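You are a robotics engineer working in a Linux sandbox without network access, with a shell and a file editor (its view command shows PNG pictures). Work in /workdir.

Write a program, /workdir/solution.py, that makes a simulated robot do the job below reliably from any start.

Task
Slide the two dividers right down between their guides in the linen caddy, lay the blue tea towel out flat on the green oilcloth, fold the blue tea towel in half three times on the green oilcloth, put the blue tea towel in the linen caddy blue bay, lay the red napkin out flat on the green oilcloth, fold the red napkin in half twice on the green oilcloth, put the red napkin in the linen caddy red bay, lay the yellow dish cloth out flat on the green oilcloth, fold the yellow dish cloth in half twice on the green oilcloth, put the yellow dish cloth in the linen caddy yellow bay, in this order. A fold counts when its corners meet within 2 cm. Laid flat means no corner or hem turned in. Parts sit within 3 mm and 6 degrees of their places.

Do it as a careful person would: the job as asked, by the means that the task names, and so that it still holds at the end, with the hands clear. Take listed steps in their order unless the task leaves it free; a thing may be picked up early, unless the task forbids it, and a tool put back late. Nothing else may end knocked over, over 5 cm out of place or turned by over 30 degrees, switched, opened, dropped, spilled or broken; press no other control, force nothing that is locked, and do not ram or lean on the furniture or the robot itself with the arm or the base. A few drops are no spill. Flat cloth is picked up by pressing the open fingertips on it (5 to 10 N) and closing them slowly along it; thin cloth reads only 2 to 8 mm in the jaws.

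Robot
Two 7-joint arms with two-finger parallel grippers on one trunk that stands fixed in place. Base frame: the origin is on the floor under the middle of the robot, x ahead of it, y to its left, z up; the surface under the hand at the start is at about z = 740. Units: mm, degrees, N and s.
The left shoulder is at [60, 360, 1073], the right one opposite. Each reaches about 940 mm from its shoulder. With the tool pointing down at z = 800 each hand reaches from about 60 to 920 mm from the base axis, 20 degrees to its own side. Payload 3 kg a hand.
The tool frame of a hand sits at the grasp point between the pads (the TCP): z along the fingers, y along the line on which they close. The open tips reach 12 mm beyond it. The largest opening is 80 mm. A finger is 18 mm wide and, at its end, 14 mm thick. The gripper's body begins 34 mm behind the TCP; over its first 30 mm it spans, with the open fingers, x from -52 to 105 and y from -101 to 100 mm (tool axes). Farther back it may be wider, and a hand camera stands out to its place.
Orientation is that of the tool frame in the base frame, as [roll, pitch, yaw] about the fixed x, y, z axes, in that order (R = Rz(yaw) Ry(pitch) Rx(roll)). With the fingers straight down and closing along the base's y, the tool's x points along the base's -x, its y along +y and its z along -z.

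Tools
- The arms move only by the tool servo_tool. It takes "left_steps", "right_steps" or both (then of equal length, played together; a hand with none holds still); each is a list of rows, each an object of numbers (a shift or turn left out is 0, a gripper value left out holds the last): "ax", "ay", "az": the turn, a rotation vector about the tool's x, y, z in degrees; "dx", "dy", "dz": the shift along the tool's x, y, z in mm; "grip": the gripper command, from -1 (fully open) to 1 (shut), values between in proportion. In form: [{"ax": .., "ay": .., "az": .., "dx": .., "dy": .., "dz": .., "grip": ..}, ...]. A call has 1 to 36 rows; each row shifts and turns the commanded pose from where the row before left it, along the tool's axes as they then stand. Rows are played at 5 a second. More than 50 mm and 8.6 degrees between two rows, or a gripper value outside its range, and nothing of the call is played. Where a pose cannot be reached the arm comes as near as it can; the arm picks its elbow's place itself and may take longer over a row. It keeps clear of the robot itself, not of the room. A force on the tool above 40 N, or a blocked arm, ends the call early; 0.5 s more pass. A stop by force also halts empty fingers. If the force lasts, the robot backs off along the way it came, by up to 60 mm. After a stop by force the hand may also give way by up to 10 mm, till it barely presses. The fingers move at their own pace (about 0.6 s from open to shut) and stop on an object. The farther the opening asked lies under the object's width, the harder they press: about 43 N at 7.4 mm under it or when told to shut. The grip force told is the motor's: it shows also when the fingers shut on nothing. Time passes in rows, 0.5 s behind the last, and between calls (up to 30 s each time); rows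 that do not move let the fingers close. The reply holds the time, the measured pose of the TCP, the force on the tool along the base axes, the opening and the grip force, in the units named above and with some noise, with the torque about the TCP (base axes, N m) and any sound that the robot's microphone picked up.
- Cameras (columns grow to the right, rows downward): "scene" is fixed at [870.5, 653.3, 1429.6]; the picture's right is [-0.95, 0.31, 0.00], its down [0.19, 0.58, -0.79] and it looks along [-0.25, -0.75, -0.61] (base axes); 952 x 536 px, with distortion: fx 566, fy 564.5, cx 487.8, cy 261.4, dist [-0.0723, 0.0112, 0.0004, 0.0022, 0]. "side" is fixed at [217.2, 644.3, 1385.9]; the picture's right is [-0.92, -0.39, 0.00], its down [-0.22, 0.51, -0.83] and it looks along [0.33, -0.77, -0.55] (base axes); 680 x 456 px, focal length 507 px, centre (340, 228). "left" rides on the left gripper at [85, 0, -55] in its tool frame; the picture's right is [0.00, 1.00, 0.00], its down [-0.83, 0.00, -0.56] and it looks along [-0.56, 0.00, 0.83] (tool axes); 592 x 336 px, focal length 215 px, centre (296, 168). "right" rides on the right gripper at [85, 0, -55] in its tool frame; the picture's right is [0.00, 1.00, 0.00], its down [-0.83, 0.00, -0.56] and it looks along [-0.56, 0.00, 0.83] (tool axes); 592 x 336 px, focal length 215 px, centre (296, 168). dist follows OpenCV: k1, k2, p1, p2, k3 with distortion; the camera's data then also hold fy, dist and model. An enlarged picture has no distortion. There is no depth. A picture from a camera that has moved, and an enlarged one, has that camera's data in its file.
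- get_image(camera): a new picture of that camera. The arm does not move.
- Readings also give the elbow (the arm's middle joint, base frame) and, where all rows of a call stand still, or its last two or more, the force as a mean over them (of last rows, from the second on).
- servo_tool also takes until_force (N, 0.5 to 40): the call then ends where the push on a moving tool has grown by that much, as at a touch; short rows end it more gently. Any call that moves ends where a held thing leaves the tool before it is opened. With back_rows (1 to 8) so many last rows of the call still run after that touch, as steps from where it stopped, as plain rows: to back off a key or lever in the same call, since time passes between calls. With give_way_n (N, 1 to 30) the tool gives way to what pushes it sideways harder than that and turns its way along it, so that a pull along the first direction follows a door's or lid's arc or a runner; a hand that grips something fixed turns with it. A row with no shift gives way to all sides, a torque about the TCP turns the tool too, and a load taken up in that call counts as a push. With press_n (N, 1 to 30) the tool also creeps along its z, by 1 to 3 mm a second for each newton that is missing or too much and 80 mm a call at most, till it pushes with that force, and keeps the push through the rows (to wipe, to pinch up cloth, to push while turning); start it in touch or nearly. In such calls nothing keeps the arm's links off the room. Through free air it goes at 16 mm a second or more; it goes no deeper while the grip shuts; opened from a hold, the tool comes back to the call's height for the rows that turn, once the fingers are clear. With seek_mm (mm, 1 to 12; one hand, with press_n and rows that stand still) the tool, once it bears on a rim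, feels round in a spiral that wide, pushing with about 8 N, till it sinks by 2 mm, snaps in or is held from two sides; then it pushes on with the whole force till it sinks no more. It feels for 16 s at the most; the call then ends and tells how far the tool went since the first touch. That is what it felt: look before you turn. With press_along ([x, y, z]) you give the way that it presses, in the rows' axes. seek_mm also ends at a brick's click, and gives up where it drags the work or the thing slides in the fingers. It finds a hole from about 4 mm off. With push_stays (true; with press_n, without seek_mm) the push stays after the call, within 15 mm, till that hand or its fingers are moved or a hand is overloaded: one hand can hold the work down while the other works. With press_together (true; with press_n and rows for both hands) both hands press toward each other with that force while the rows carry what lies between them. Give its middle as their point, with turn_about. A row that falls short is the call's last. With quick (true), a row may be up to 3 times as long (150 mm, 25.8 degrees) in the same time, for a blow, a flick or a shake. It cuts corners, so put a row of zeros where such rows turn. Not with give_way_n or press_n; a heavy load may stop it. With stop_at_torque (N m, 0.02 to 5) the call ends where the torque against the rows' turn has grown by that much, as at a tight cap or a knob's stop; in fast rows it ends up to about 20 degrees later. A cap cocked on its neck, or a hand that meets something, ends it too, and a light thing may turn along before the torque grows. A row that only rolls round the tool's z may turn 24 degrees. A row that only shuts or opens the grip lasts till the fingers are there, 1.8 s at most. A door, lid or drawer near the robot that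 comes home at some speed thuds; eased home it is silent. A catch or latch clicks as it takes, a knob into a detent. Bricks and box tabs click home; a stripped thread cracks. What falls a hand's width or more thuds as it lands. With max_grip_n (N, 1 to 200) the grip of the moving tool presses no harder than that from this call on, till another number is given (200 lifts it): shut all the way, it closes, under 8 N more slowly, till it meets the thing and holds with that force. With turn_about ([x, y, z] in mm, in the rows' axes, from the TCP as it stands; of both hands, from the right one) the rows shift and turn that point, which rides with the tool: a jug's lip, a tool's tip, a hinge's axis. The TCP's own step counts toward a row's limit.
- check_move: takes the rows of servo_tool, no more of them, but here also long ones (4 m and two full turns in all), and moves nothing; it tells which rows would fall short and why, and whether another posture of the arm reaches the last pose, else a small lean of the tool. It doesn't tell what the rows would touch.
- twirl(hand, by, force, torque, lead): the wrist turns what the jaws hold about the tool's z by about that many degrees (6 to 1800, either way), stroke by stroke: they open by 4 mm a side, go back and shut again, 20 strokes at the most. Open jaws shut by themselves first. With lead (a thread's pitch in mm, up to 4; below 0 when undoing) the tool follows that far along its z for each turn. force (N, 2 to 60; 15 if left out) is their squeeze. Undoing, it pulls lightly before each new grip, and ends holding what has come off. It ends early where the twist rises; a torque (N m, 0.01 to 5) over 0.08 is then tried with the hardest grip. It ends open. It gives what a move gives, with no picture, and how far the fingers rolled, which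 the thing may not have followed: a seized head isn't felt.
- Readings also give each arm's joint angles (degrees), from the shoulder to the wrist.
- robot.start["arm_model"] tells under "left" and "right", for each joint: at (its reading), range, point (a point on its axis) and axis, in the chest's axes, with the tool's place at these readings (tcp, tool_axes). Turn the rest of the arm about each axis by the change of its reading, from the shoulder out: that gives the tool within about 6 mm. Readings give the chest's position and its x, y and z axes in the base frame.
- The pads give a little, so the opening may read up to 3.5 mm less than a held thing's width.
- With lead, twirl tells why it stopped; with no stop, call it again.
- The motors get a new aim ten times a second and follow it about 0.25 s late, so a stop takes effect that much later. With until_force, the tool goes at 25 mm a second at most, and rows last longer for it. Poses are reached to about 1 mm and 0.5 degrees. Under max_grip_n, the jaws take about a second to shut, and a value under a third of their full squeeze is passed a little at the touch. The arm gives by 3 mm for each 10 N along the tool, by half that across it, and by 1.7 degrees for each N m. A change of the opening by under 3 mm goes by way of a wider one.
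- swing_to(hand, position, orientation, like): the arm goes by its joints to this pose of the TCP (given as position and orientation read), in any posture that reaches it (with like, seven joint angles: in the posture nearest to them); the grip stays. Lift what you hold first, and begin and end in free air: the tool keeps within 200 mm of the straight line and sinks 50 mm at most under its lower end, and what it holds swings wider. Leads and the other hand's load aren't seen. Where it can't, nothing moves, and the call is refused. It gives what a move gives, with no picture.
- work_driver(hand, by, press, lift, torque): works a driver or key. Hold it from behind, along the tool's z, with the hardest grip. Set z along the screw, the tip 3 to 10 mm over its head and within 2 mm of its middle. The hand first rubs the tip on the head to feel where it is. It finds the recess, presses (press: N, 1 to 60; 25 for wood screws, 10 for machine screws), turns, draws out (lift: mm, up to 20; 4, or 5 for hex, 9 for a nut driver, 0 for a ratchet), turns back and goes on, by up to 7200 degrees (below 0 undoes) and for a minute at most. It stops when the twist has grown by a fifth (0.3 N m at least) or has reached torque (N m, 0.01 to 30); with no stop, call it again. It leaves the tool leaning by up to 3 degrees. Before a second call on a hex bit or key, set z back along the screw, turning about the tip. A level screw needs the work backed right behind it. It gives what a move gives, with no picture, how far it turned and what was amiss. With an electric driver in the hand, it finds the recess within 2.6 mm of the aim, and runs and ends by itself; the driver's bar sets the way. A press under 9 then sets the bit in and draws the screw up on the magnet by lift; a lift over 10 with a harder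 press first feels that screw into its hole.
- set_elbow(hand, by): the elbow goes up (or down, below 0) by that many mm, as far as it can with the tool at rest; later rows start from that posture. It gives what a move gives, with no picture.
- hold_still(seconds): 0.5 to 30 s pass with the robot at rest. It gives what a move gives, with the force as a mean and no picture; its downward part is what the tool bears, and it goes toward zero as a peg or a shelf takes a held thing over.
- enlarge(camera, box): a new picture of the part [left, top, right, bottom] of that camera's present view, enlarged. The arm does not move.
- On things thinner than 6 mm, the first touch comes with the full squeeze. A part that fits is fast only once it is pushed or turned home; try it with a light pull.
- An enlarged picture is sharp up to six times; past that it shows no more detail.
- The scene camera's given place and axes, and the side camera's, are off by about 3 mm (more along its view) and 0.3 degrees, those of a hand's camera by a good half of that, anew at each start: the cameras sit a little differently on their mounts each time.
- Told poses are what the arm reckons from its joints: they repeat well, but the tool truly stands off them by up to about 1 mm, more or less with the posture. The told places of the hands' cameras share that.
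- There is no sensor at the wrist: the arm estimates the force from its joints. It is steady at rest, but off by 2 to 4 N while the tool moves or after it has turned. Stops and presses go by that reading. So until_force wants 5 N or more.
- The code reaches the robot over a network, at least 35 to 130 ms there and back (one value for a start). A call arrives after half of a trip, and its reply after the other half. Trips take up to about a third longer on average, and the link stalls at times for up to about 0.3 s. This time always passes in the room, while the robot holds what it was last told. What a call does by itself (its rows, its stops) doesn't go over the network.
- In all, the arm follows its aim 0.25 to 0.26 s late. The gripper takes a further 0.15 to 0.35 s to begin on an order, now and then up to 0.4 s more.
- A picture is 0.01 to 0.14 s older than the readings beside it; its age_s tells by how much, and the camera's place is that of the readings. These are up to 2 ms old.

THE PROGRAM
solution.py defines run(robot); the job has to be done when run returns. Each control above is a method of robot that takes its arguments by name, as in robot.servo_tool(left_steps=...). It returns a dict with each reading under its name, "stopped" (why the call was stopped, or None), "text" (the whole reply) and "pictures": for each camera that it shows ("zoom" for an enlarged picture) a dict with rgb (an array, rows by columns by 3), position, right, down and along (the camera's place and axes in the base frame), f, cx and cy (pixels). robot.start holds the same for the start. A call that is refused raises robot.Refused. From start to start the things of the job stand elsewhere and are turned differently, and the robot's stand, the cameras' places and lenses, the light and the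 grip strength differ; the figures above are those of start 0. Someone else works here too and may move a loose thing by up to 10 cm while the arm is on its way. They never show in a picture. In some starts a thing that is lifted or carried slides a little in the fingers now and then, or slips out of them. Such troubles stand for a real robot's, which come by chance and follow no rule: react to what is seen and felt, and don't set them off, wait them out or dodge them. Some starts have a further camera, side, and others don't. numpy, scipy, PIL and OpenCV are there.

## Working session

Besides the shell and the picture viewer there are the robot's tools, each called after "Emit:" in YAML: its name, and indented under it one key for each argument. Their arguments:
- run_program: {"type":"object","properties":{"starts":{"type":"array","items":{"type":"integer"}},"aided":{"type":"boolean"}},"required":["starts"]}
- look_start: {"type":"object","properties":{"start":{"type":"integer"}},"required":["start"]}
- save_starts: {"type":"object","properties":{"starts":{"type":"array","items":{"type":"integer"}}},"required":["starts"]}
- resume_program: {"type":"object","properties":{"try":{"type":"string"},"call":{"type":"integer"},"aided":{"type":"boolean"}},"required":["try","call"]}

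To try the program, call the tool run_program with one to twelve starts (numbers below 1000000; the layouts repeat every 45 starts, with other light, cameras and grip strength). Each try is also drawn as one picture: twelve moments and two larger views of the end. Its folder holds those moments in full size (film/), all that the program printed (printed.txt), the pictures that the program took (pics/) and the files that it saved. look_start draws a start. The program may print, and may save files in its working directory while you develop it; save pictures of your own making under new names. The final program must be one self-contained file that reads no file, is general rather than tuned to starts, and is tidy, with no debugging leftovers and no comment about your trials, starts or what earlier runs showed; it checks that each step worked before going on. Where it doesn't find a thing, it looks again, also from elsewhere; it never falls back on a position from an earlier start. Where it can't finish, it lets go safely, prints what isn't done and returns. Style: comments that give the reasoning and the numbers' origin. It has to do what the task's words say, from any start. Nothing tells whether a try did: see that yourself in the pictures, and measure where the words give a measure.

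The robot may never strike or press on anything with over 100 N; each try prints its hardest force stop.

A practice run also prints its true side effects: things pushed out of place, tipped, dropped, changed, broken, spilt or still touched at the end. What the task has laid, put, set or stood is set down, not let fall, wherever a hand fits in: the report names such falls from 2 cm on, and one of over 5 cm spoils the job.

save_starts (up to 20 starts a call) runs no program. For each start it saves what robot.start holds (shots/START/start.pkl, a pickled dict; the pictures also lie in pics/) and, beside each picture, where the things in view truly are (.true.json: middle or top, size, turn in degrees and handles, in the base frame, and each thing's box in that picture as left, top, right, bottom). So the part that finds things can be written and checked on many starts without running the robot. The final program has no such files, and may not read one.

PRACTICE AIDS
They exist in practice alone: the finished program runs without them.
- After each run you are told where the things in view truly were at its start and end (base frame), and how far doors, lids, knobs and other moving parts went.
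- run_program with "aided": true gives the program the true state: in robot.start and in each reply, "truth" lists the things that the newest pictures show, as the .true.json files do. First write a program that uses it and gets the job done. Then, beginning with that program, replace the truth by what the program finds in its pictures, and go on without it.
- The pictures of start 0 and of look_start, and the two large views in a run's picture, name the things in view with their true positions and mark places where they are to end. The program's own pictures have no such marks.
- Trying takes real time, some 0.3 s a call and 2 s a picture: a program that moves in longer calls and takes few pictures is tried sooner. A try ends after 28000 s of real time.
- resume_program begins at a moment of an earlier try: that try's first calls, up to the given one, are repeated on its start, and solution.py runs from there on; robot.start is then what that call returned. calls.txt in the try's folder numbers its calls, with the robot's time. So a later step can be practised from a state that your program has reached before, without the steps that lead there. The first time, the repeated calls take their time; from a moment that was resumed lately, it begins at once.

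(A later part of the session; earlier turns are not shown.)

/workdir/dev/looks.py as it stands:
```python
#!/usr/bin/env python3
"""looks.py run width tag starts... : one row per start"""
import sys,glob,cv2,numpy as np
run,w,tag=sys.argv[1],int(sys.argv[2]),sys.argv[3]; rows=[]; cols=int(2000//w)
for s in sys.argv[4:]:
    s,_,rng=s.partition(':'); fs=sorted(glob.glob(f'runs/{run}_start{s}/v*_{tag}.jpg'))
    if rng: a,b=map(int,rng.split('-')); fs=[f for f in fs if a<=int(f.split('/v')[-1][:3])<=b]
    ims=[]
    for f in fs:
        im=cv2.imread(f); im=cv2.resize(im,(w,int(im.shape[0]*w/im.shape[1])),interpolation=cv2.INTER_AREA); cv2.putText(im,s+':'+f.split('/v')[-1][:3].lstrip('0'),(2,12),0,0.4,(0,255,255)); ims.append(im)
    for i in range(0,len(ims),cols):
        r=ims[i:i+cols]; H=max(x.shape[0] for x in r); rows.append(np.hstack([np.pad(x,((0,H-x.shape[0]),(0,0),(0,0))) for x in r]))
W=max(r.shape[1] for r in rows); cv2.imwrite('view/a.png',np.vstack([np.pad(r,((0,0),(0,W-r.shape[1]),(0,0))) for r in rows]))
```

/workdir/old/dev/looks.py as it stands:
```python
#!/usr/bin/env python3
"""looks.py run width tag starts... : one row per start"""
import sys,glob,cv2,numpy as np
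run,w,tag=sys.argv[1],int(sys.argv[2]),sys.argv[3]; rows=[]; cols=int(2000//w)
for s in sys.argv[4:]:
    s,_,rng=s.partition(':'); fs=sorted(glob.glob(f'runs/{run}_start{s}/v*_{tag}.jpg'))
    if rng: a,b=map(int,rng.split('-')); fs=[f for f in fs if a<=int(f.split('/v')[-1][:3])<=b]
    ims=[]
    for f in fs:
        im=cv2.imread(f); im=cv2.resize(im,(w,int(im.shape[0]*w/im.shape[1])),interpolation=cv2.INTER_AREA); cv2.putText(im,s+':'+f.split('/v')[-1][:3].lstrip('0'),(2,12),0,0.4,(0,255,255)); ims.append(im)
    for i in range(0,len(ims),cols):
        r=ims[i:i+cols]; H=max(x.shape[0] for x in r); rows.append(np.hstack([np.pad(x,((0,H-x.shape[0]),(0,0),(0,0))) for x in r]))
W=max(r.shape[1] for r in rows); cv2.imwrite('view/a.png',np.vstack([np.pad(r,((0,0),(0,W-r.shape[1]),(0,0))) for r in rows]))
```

```bash
cd /workdir; cut -c1-200 runs/045_start3/log.txt; python3 dev/looks.py 045 400 '*' 3
```

```text
[6 t=3 r=5] oil [571.  -89.8] [198.8 233.2] {'left': array([-0.2, -0.3], dtype=float32), 'right': array([-0.3, -0.2], dtype=float32)} edge -211.75
[9 t=6 r=9] bay blue [ 478. -444.] 0.0 134.0 170.0 1.0
[9 t=6 r=9] bay yellow [ 637.1 -444.3] 0.52 150.9 168.8 0.98
[9 t=6 r=9] bay red [ 812.5 -443.5] 0.0 167.0 167.0 0.99
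[9 t=6 r=9] slots [(array([ -17.7, -354.4]), 90.09), (array([ 149.8, -354.2]), 90.09)] -251.55
[12 t=9 r=12] plate 1.0 [ 902.2 -150.7   83.7]
[12 t=9 r=12] plate 0.84 [ 854.9 -144.5   83.7]
[12 t=9 r=12] plate 0.39 [ 896.3 -326.8   93.8]
[14 t=11 r=15] plate 0.81 [ 855.2 -140.2   84.3]
[14 t=11 r=15] plate 0.12 [ 836.9 -143.7    2.2]
[14 t=11 r=15] plate 0.12 [ 836.9 -143.7    2.2]
[19 t=20 r=29] pull [-83.5   9.2]
[21 t=22 r=32] plate 1.0 [ 824.6 -146.1   84. ]
[21 t=22 r=32] plate 0.63 [ 771.  -139.8   84.1]
[21 t=22 r=32] plate 0.36 [ 898.9 -327.7   89. ]
[23 t=24 r=35] plate 0.82 [ 771.8 -141.3   84.1]
[23 t=24 r=35] plate 0.14 [ 756.1 -158.9    4.4]
[23 t=24 r=35] plate 0.14 [ 756.1 -158.9    4.4]
[28 t=30 r=53] pull [-4.   0.4]
[30 t=32 r=55] plate 1.0 [ 820.1 -146.5   84.1]
[30 t=32 r=55] plate 0.64 [ 767.2 -138.8   83.9]
[30 t=32 r=55] plate 0.36 [ 898.9 -324.5   89.5]
[30 t=32 r=55] pull [-0.  0.]
[32 t=34 r=59] plate 0.88 [ 819.9 -145.3   83.5]
[32 t=34 r=59] plate 0.14 [ 800.7 -152.4    2.3]
[32 t=34 r=59] plate 0.14 [ 800.7 -152.4    2.3]
[40 t=45 r=75] aim 1 [[60.0, -1.74], [32.0, -1.65], [81.71, -1.74]] w4.70 bare21.92 [[718.92, -501.41], [718.53, -431.41], [720.88, -527.7]]
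[40 t=45 r=75] INSERT the divider or the caddy has shifted
[43 t=48 r=81] bay blue [ 478.5 -443.9] 0.0 134.0 170.0 1.0
[43 t=48 r=81] bay yellow [ 637.5 -444.4] 0.0 150.0 167.0 0.77
[43 t=48 r=81] bay red [ 812.5 -443.4] 0.0 166.0 167.0 0.99
[49 t=57 r=102] aim 1 [[60.0, -1.55], [32.0, -1.52], [86.05, -1.55]] w4.61 bare22.35 [[718.79, -501.45], [718.32, -431.45], [721.15, -527.65]]
[49 t=57 r=102] INSERT the divider or the caddy has shifted
[52 t=59 r=108] bay blue [ 478.9 -443.9] 0.0 134.0 170.0 1.0
[52 t=59 r=108] bay yellow [ 638.4 -444.4] 0.0 151.0 169.0 0.79
[52 t=59 r=108] bay red [ 813.4 -442.9] 0.0 167.0 168.0 0.99
[58 t=68 r=127] aim 1 [[60.0, -1.88], [32.0, -1.81], [85.93, -1.88]] w4.62 bare20.72 [[719.67, -501.2], [719.11, -431.21], [722.11, -527.89]]
[58 t=68 r=127] INSERT the divider or the caddy has shifted
[61 t=71 r=132] bay blue [ 478.5 -444.3] 0.0 134.0 171.0 0.99
[61 t=71 r=132] bay yellow [ 637.5 -444.8] 0.0 150.0 168.0 0.78
[61 t=71 r=132] bay red [ 812.5 -442.8] 0.0 166.0 168.0 0.99
[67 t=80 r=147] aim 1 [[60.0, -1.87], [32.0, -1.88], [85.37, -1.87]] w4.62 bare21.46 [[719.38, -501.3], [718.65, -431.3], [721.4, -527.91]]
[67 t=80 r=147] INSERT the divider or the caddy has shifted
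[70 t=82 r=150] bay blue [ 478.9 -443.9] 0.0 134.0 170.0 1.0
[70 t=82 r=150] bay yellow [ 637.9 -444.9] 0.0 152.0 170.0 0.79
[70 t=82 r=150] bay red [ 813.9 -442.4] 0.0 166.0 169.0 0.99
[74 t=90 r=161] STOP servo_tool row 7 (right hand): the arm was blocked (forearm on something outside) [599, 290, 1136] [3, 13, 4, 90, 2, 100, 7] [721, -452, 857] [-36, 41, 32, 99, -28, 48, -68]
[74 t=90 r=161] FIT stopped in row 7 (right hand): the arm was blocked (forearm on something outside); the commanded pose is now the measured one
[77 t=94 r=165] plate 0.84 [ 774.1 -139.5   83.8]
[77 t=94 r=165] plate 0.4 [ 805.4 -137.9  107.8]
[77 t=94 r=165] plate 0.37 [ 899.3 -328.3   88.8]
[79 t=96 r=167] plate 0.85 [ 773.4 -142.7   84.3]
[79 t=96 r=167] plate 0.34 [ 917.6 -468.4  105.9]
[79 t=96 r=167] plate 0.3 [ 808.4 -149.6   53. ]
[81 t=98 r=169] plate 0.92 [ 773.2 -139.8   84.2]
[81 t=98 r=169] plate 0.31 [ 806.1 -147.9  114.9]
[81 t=98 r=169] plate 0.23 [ 744.4 -332.1   87.6]
[83 t=100 r=170] plate 0.97 [ 773.3 -139.    83.6]
[83 t=100 r=170] plate 0.31 [ 807.1 -138.9   53.9]
[83 t=100 r=170] plate 0.27 [ 839.5 -310.2  154.3]
[85 t=101 r=172] plate 0.56 [ 745.9 -150.2   87.2]
[85 t=101 r=172] plate 0.3 [ 742.2 -311.5   85.5]
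[85 t=101 r=172] plate 0.24 [568.5 155.1  49.1]
[87 t=103 r=174] plate 0.7 [ 749.4 -124.8   90. ]
[87 t=103 r=174] plate 0.34 [434.1 152.9 169.7]
[87 t=103 r=174] plate 0.28 [555.3 199.5 176. ]
[87 t=103 r=174] FIT the dividers were not found
[90 t=106 r=177] plate 0.85 [ 774.3 -140.1   83.8]
[90 t=106 r=177] plate 0.36 [ 805.9 -138.3  108.3]
[90 t=106 r=177] plate 0.37 [ 899.6 -335.5   89.9]
[92 t=108 r=179] plate 0.83 [ 774.1 -139.5   83.7]
[92 t=108 r=179] plate 0.32 [ 807.5 -146.1  113.1]
[92 t=108 r=179] plate 0.32 [ 901.  -322.6   90.2]
[94 t=109 r=180] plate 0.91 [ 772.7 -140.9   84.1]
[94 t=109 r=180] plate 0.35 [ 802.7 -145.2  106.6]
[94 t=109 r=180] plate 0.32 [ 915.6 -457.6  107. ]
[96 t=111 r=182] plate 0.93 [ 773.7 -138.5   83.3]
[96 t=111 r=182] plate 0.41 [ 808.2 -127.7  113.5]
[96 t=111 r=182] plate 0.31 [ 824.2 -302.4  157.7]
[98 t=113 r=184] plate 0.53 [ 748.3 -134.2   89.9]
[98 t=113 r=184] plate 0.19 [556.4  98.4  70.5]
[98 t=113 r=184] plate 0.21 [482.  108.5  13.5]
[100 t=114 r=186] plate 0.76 [ 754.2 -129.    90.4]
[100 t=114 r=186] plate 0.35 [432.7 155.8 167.2]
[100 t=114 r=186] plate 0.29 [560.7 136.5 175.9]
[100 t=114 r=186] FIT the dividers were not found
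[103 t=119 r=190] plate 0.88 [ 774.3 -139.7   83.7]
[103 t=119 r=190] plate 0.39 [ 799.4 -142.3  103.8]
[103 t=119 r=190] plate 0.36 [ 899.3 -332.8   88.5]
[105 t=121 r=192] plate 0.84 [ 774.1 -140.4   83.7]
[105 t=121 r=192] plate 0.33 [ 801.2 -148.3   62.1]
[105 t=121 r=192] plate 0.31 [ 903.3 -325.5   86.1]
[107 t=123 r=194] plate 0.93 [ 772.9 -141.3   84.4]
[107 t=123 r=194] plate 0.33 [ 918.  -443.9   70.9]
[107 t=123 r=194] plate 0.21 [ 879.7 -324.1  106.5]
[109 t=124 r=196] plate 0.94 [ 773.9 -139.4   83.6]
[109 t=124 r=196] plate 0.38 [ 802.1 -131.5  108.6]
[109 t=124 r=196] plate 0.33 [ 842.  -310.8  153.1]
[111 t=126 r=198] plate 0.63 [ 750.5 -154.5   89.3]
[111 t=126 r=198] plate 0.25 [481.9 106.5  14.8]
[111 t=126 r=198] plate 0.21 [ 759.5 -327.7   66.4]
[113 t=128 r=200] plate 0.66 [ 744.5 -121.3   90.1]
[113 t=128 r=200] plate 0.37 [436.5 154.6 167.5]
[113 t=128 r=200] plate 0.34 [ 766.3 -241.1  106.3]
[113 t=128 r=200] FIT the dividers were not found
[116 t=132 r=203] plate 0.85 [ 774.  -138.7   84. ]
[116 t=132 r=203] plate 0.36 [ 809.2 -137.3  115.3]
[116 t=132 r=203] plate 0.36 [ 898.4 -331.5   90.4]
[118 t=133 r=204] plate 0.85 [ 773.9 -140.9   83.8]
[118 t=133 r=204] plate 0.28 [ 801.9 -319.1   42.4]
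[118 t=133 r=204] plate 0.34 [ 801.5 -143.1   60. ]
[120 t=134 r=206] plate 0.89 [ 773.2 -140.8   84.4]
[120 t=134 r=206] plate 0.36 [ 801.6 -147.4  105.9]
[120 t=134 r=206] plate 0.24 [ 823.1 -121.7   44.4]
[122 t=136 r=208] plate 0.94 [ 774.  -139.4   83.5]
[122 t=136 r=208] plate 0.33 [ 802.6 -148.    62.5]
[122 t=136 r=208] plate 0.29 [ 839.2 -310.8  154.8]
[124 t=137 r=211] plate 0.59 [ 750.5 -136.2   89.3]
[124 t=137 r=211] plate 0.25 [ 750.5 -311.7   79.1]
[124 t=137 r=211] plate 0.2 [556.6  98.7  69.6]
[126 t=139 r=213] plate 0.67 [ 747.1 -124.6   91.5]
[126 t=139 r=213] plate 0.34 [ 766.  -238.9  103.7]
[126 t=139 r=213] plate 0.35 [505.6 136.7 165.7]
[126 t=139 r=213] FIT the dividers were not found
[129 t=143 r=217] plate 0.92 [ 773.6 -140.    84.1]
[129 t=143 r=217] plate 0.34 [ 803.3 -139.7  110.5]
[129 t=143 r=217] plate 0.31 [ 893.3 -317.8   95.9]
[131 t=145 r=219] plate 0.85 [ 772.8 -140.    83.9]
[131 t=145 r=219] plate 0.35 [ 802.  -142.4   62.1]
[131 t=145 r=219] plate 0.35 [ 904.5 -326.    87.5]
[133 t=146 r=220] plate 0.9 [ 773.7 -139.4   84.1]
[133 t=146 r=220] plate 0.34 [ 806.1 -151.1  113.9]
[133 t=146 r=220] plate 0.26 [ 771.9 -324.5   70.2]
[135 t=148 r=222] plate 0.9 [ 774.1 -138.5   83.8]
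[135 t=148 r=222] plate 0.42 [ 804.9 -129.6  110.4]
[135 t=148 r=222] plate 0.35 [ 888.7 -329.4  156.2]
[137 t=149 r=224] plate 0.56 [ 748.2 -150.1   89.6]
[137 t=149 r=224] plate 0.33 [ 739.2 -338.5   89.7]
[137 t=149 r=224] plate 0.26 [482.2 106.9  13.9]
[139 t=151 r=226] plate 0.66 [ 746.7 -123.1   90.1]
[139 t=151 r=226] plate 0.32 [ 764.9 -238.5  106. ]
[139 t=151 r=227] plate 0.34 [504.2 136.  164.2]
[139 t=151 r=227] FIT the dividers were not found
[140 t=154 r=228] Traceback (most recent call last):
  File "solution.py", line 1818, in run
    try: main(robot)
         ~~~~^^^^^^^
  File "solution.py", line 1816, in main
    Fitter(b).fit_both(); say('stand',b.stand); b.withdraw()
    ~~~~~~~~~~~~~~~~~~^^
  File "solution.py", line 1167, in fit_both
    raise Trouble("the dividers could not be put in")
<run_path>.Trouble: the dividers could not be put in
```

View /workdir/view/a.png

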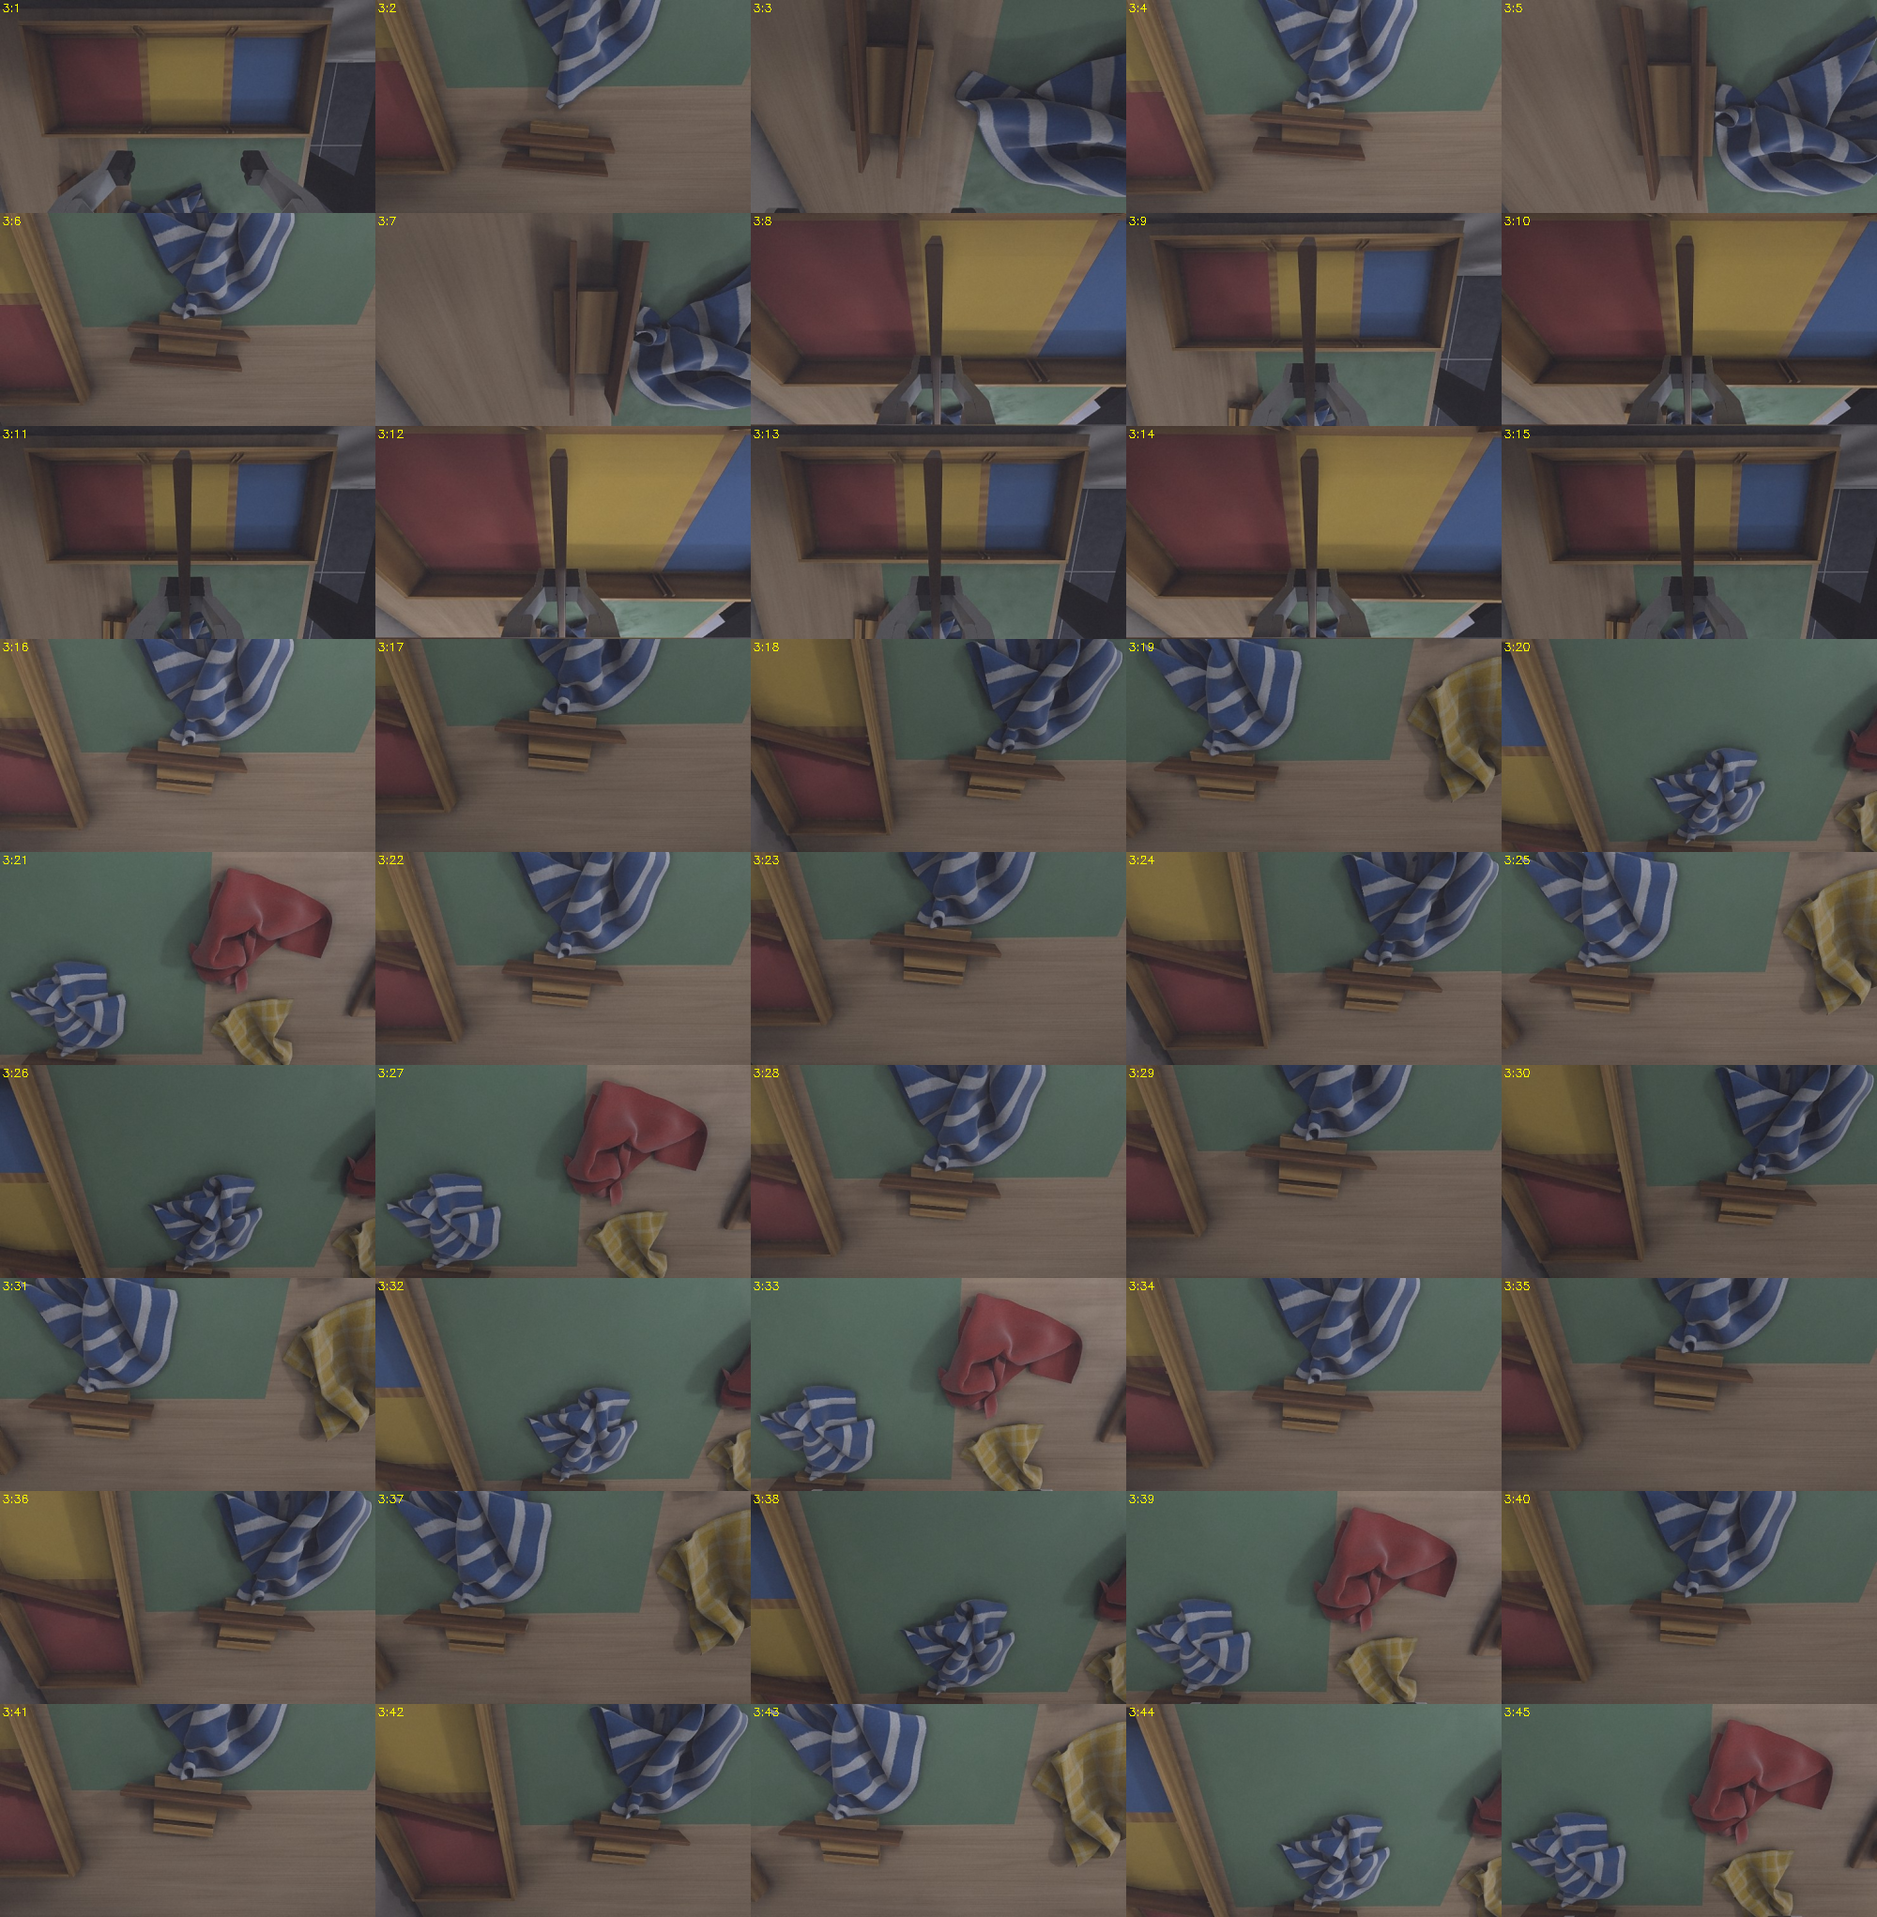

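```bash
cd /workdir; ls runs/045_start3/pics | head -30 | tr '\n' ' '; cat runs/045_start3/pics/040_right.json; sed -n 36,42p runs/045_start3/calls.txt | cut -c1-200; python3 - <<'E'
import cv2,numpy as np
a=cv2.imread('runs/045_start3/pics/040_right.png'); b=cv2.imread('runs/045_start3/pics/049_right.png')
r=lambda im,k:cv2.resize(np.clip(im*1.5,0,255).astype(np.uint8),None,fx=k,fy=k,interpolation=cv2.INTER_CUBIC)
cv2.imwrite('view/a.png',np.hstack([r(a[0:300,200:380],2),r(a[0:100,250:340],6),r(b[0:100,250:340],6)]))
E
```

```text
000_left.json 000_left.png 000_right.json 000_right.png 000_scene.json 000_scene.png 000_side.json 000_side.png 002_zoom.json 002_zoom.png 003_zoom.json 003_zoom.png 005_zoom.json 005_zoom.png 006_zoom.json 006_zoom.png 010_zoom.json 010_zoom.png 013_zoom.json 013_zoom.png 016_zoom.json 016_zoom.png 024_zoom.json 024_zoom.png 027_zoom.json 027_zoom.png 035_zoom.json 035_zoom.png 038_zoom.json 038_zoom.png 36 40.7 s servo_tool
37 41.9 s servo_tool
38 43.8 s servo_tool
39 44.7 s servo_tool
40 44.8 s get_image
41 46.3 s servo_tool
42 47.5 s servo_toolcat: runs/045_start3/pics/040_right.json: No such file or directory
[ WARN:0@0.011] global loadsave.cpp:275 findDecoder imread_('runs/045_start3/pics/040_right.png'): can't open/read file: check file path/integrity
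[ WARN:0@0.011] global loadsave.cpp:275 findDecoder imread_('runs/045_start3/pics/049_right.png'): can't open/read file: check file path/integrity
Traceback (most recent call last):
  File "<stdin>", line 4, in <module>
TypeError: 'NoneType' object is not subscriptable
```

View /workdir/view/a.png

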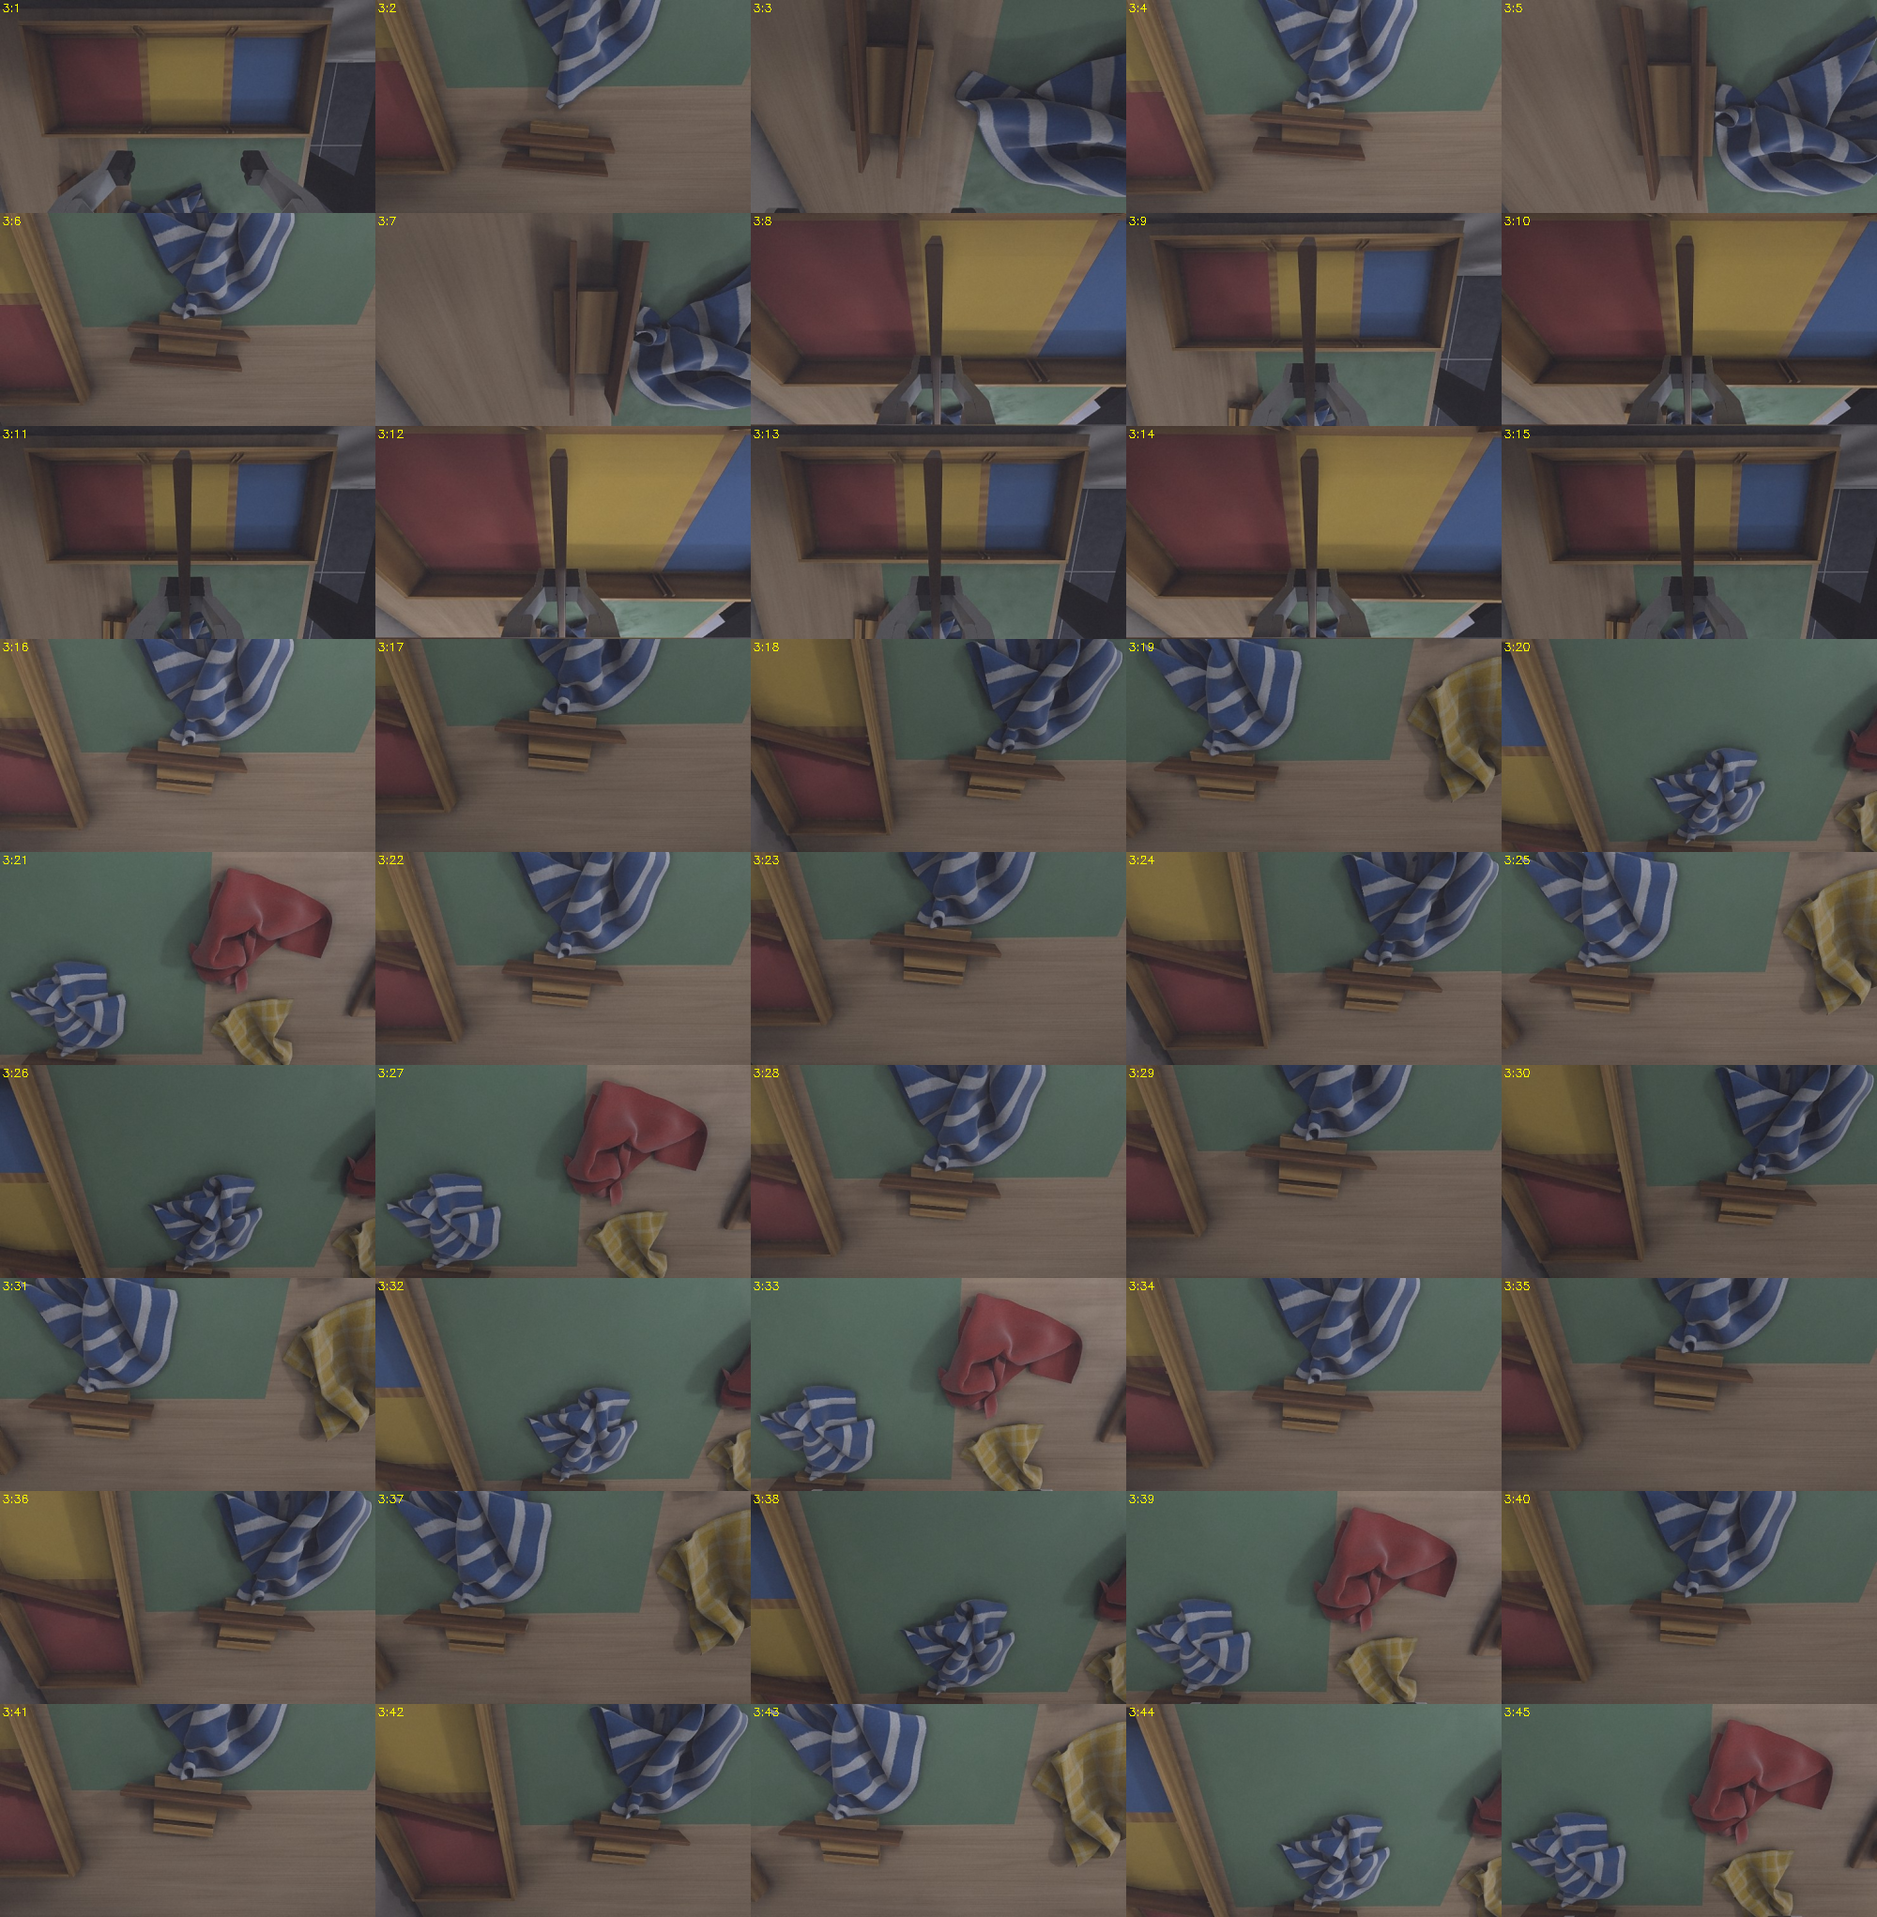

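```bash
cd /workdir; F=($(ls runs/045_start3/pics/*_right.png | sed -n 2,3p)); echo ${F[@]}; cat ${F[0]%png}json; rm view/a.png; python3 - ${F[@]} <<'E'
import cv2,sys,numpy as np
a,b=map(cv2.imread,sys.argv[1:3])
r=lambda im,k:cv2.resize(np.clip(im*1.5,0,255).astype(np.uint8),None,fx=k,fy=k,interpolation=cv2.INTER_CUBIC)
cv2.imwrite('view/a.png',np.hstack([r(a[0:250,200:380],2),r(a[0:100,250:340],5),r(b[0:100,250:340],5)]))
E
```

```text
runs/045_start3/pics/048_right.png runs/045_start3/pics/059_right.png
{"position": [696.8, -523.6, 885.0], "right": [-1.0, -0.0027, 0.0009], "down": [-0.0017, 0.8271, 0.5621], "along": [-0.0023, 0.5621, -0.8271], "f": 215.0, "cx": 296.0, "cy": 168.0, "age_s": 0.035}
```

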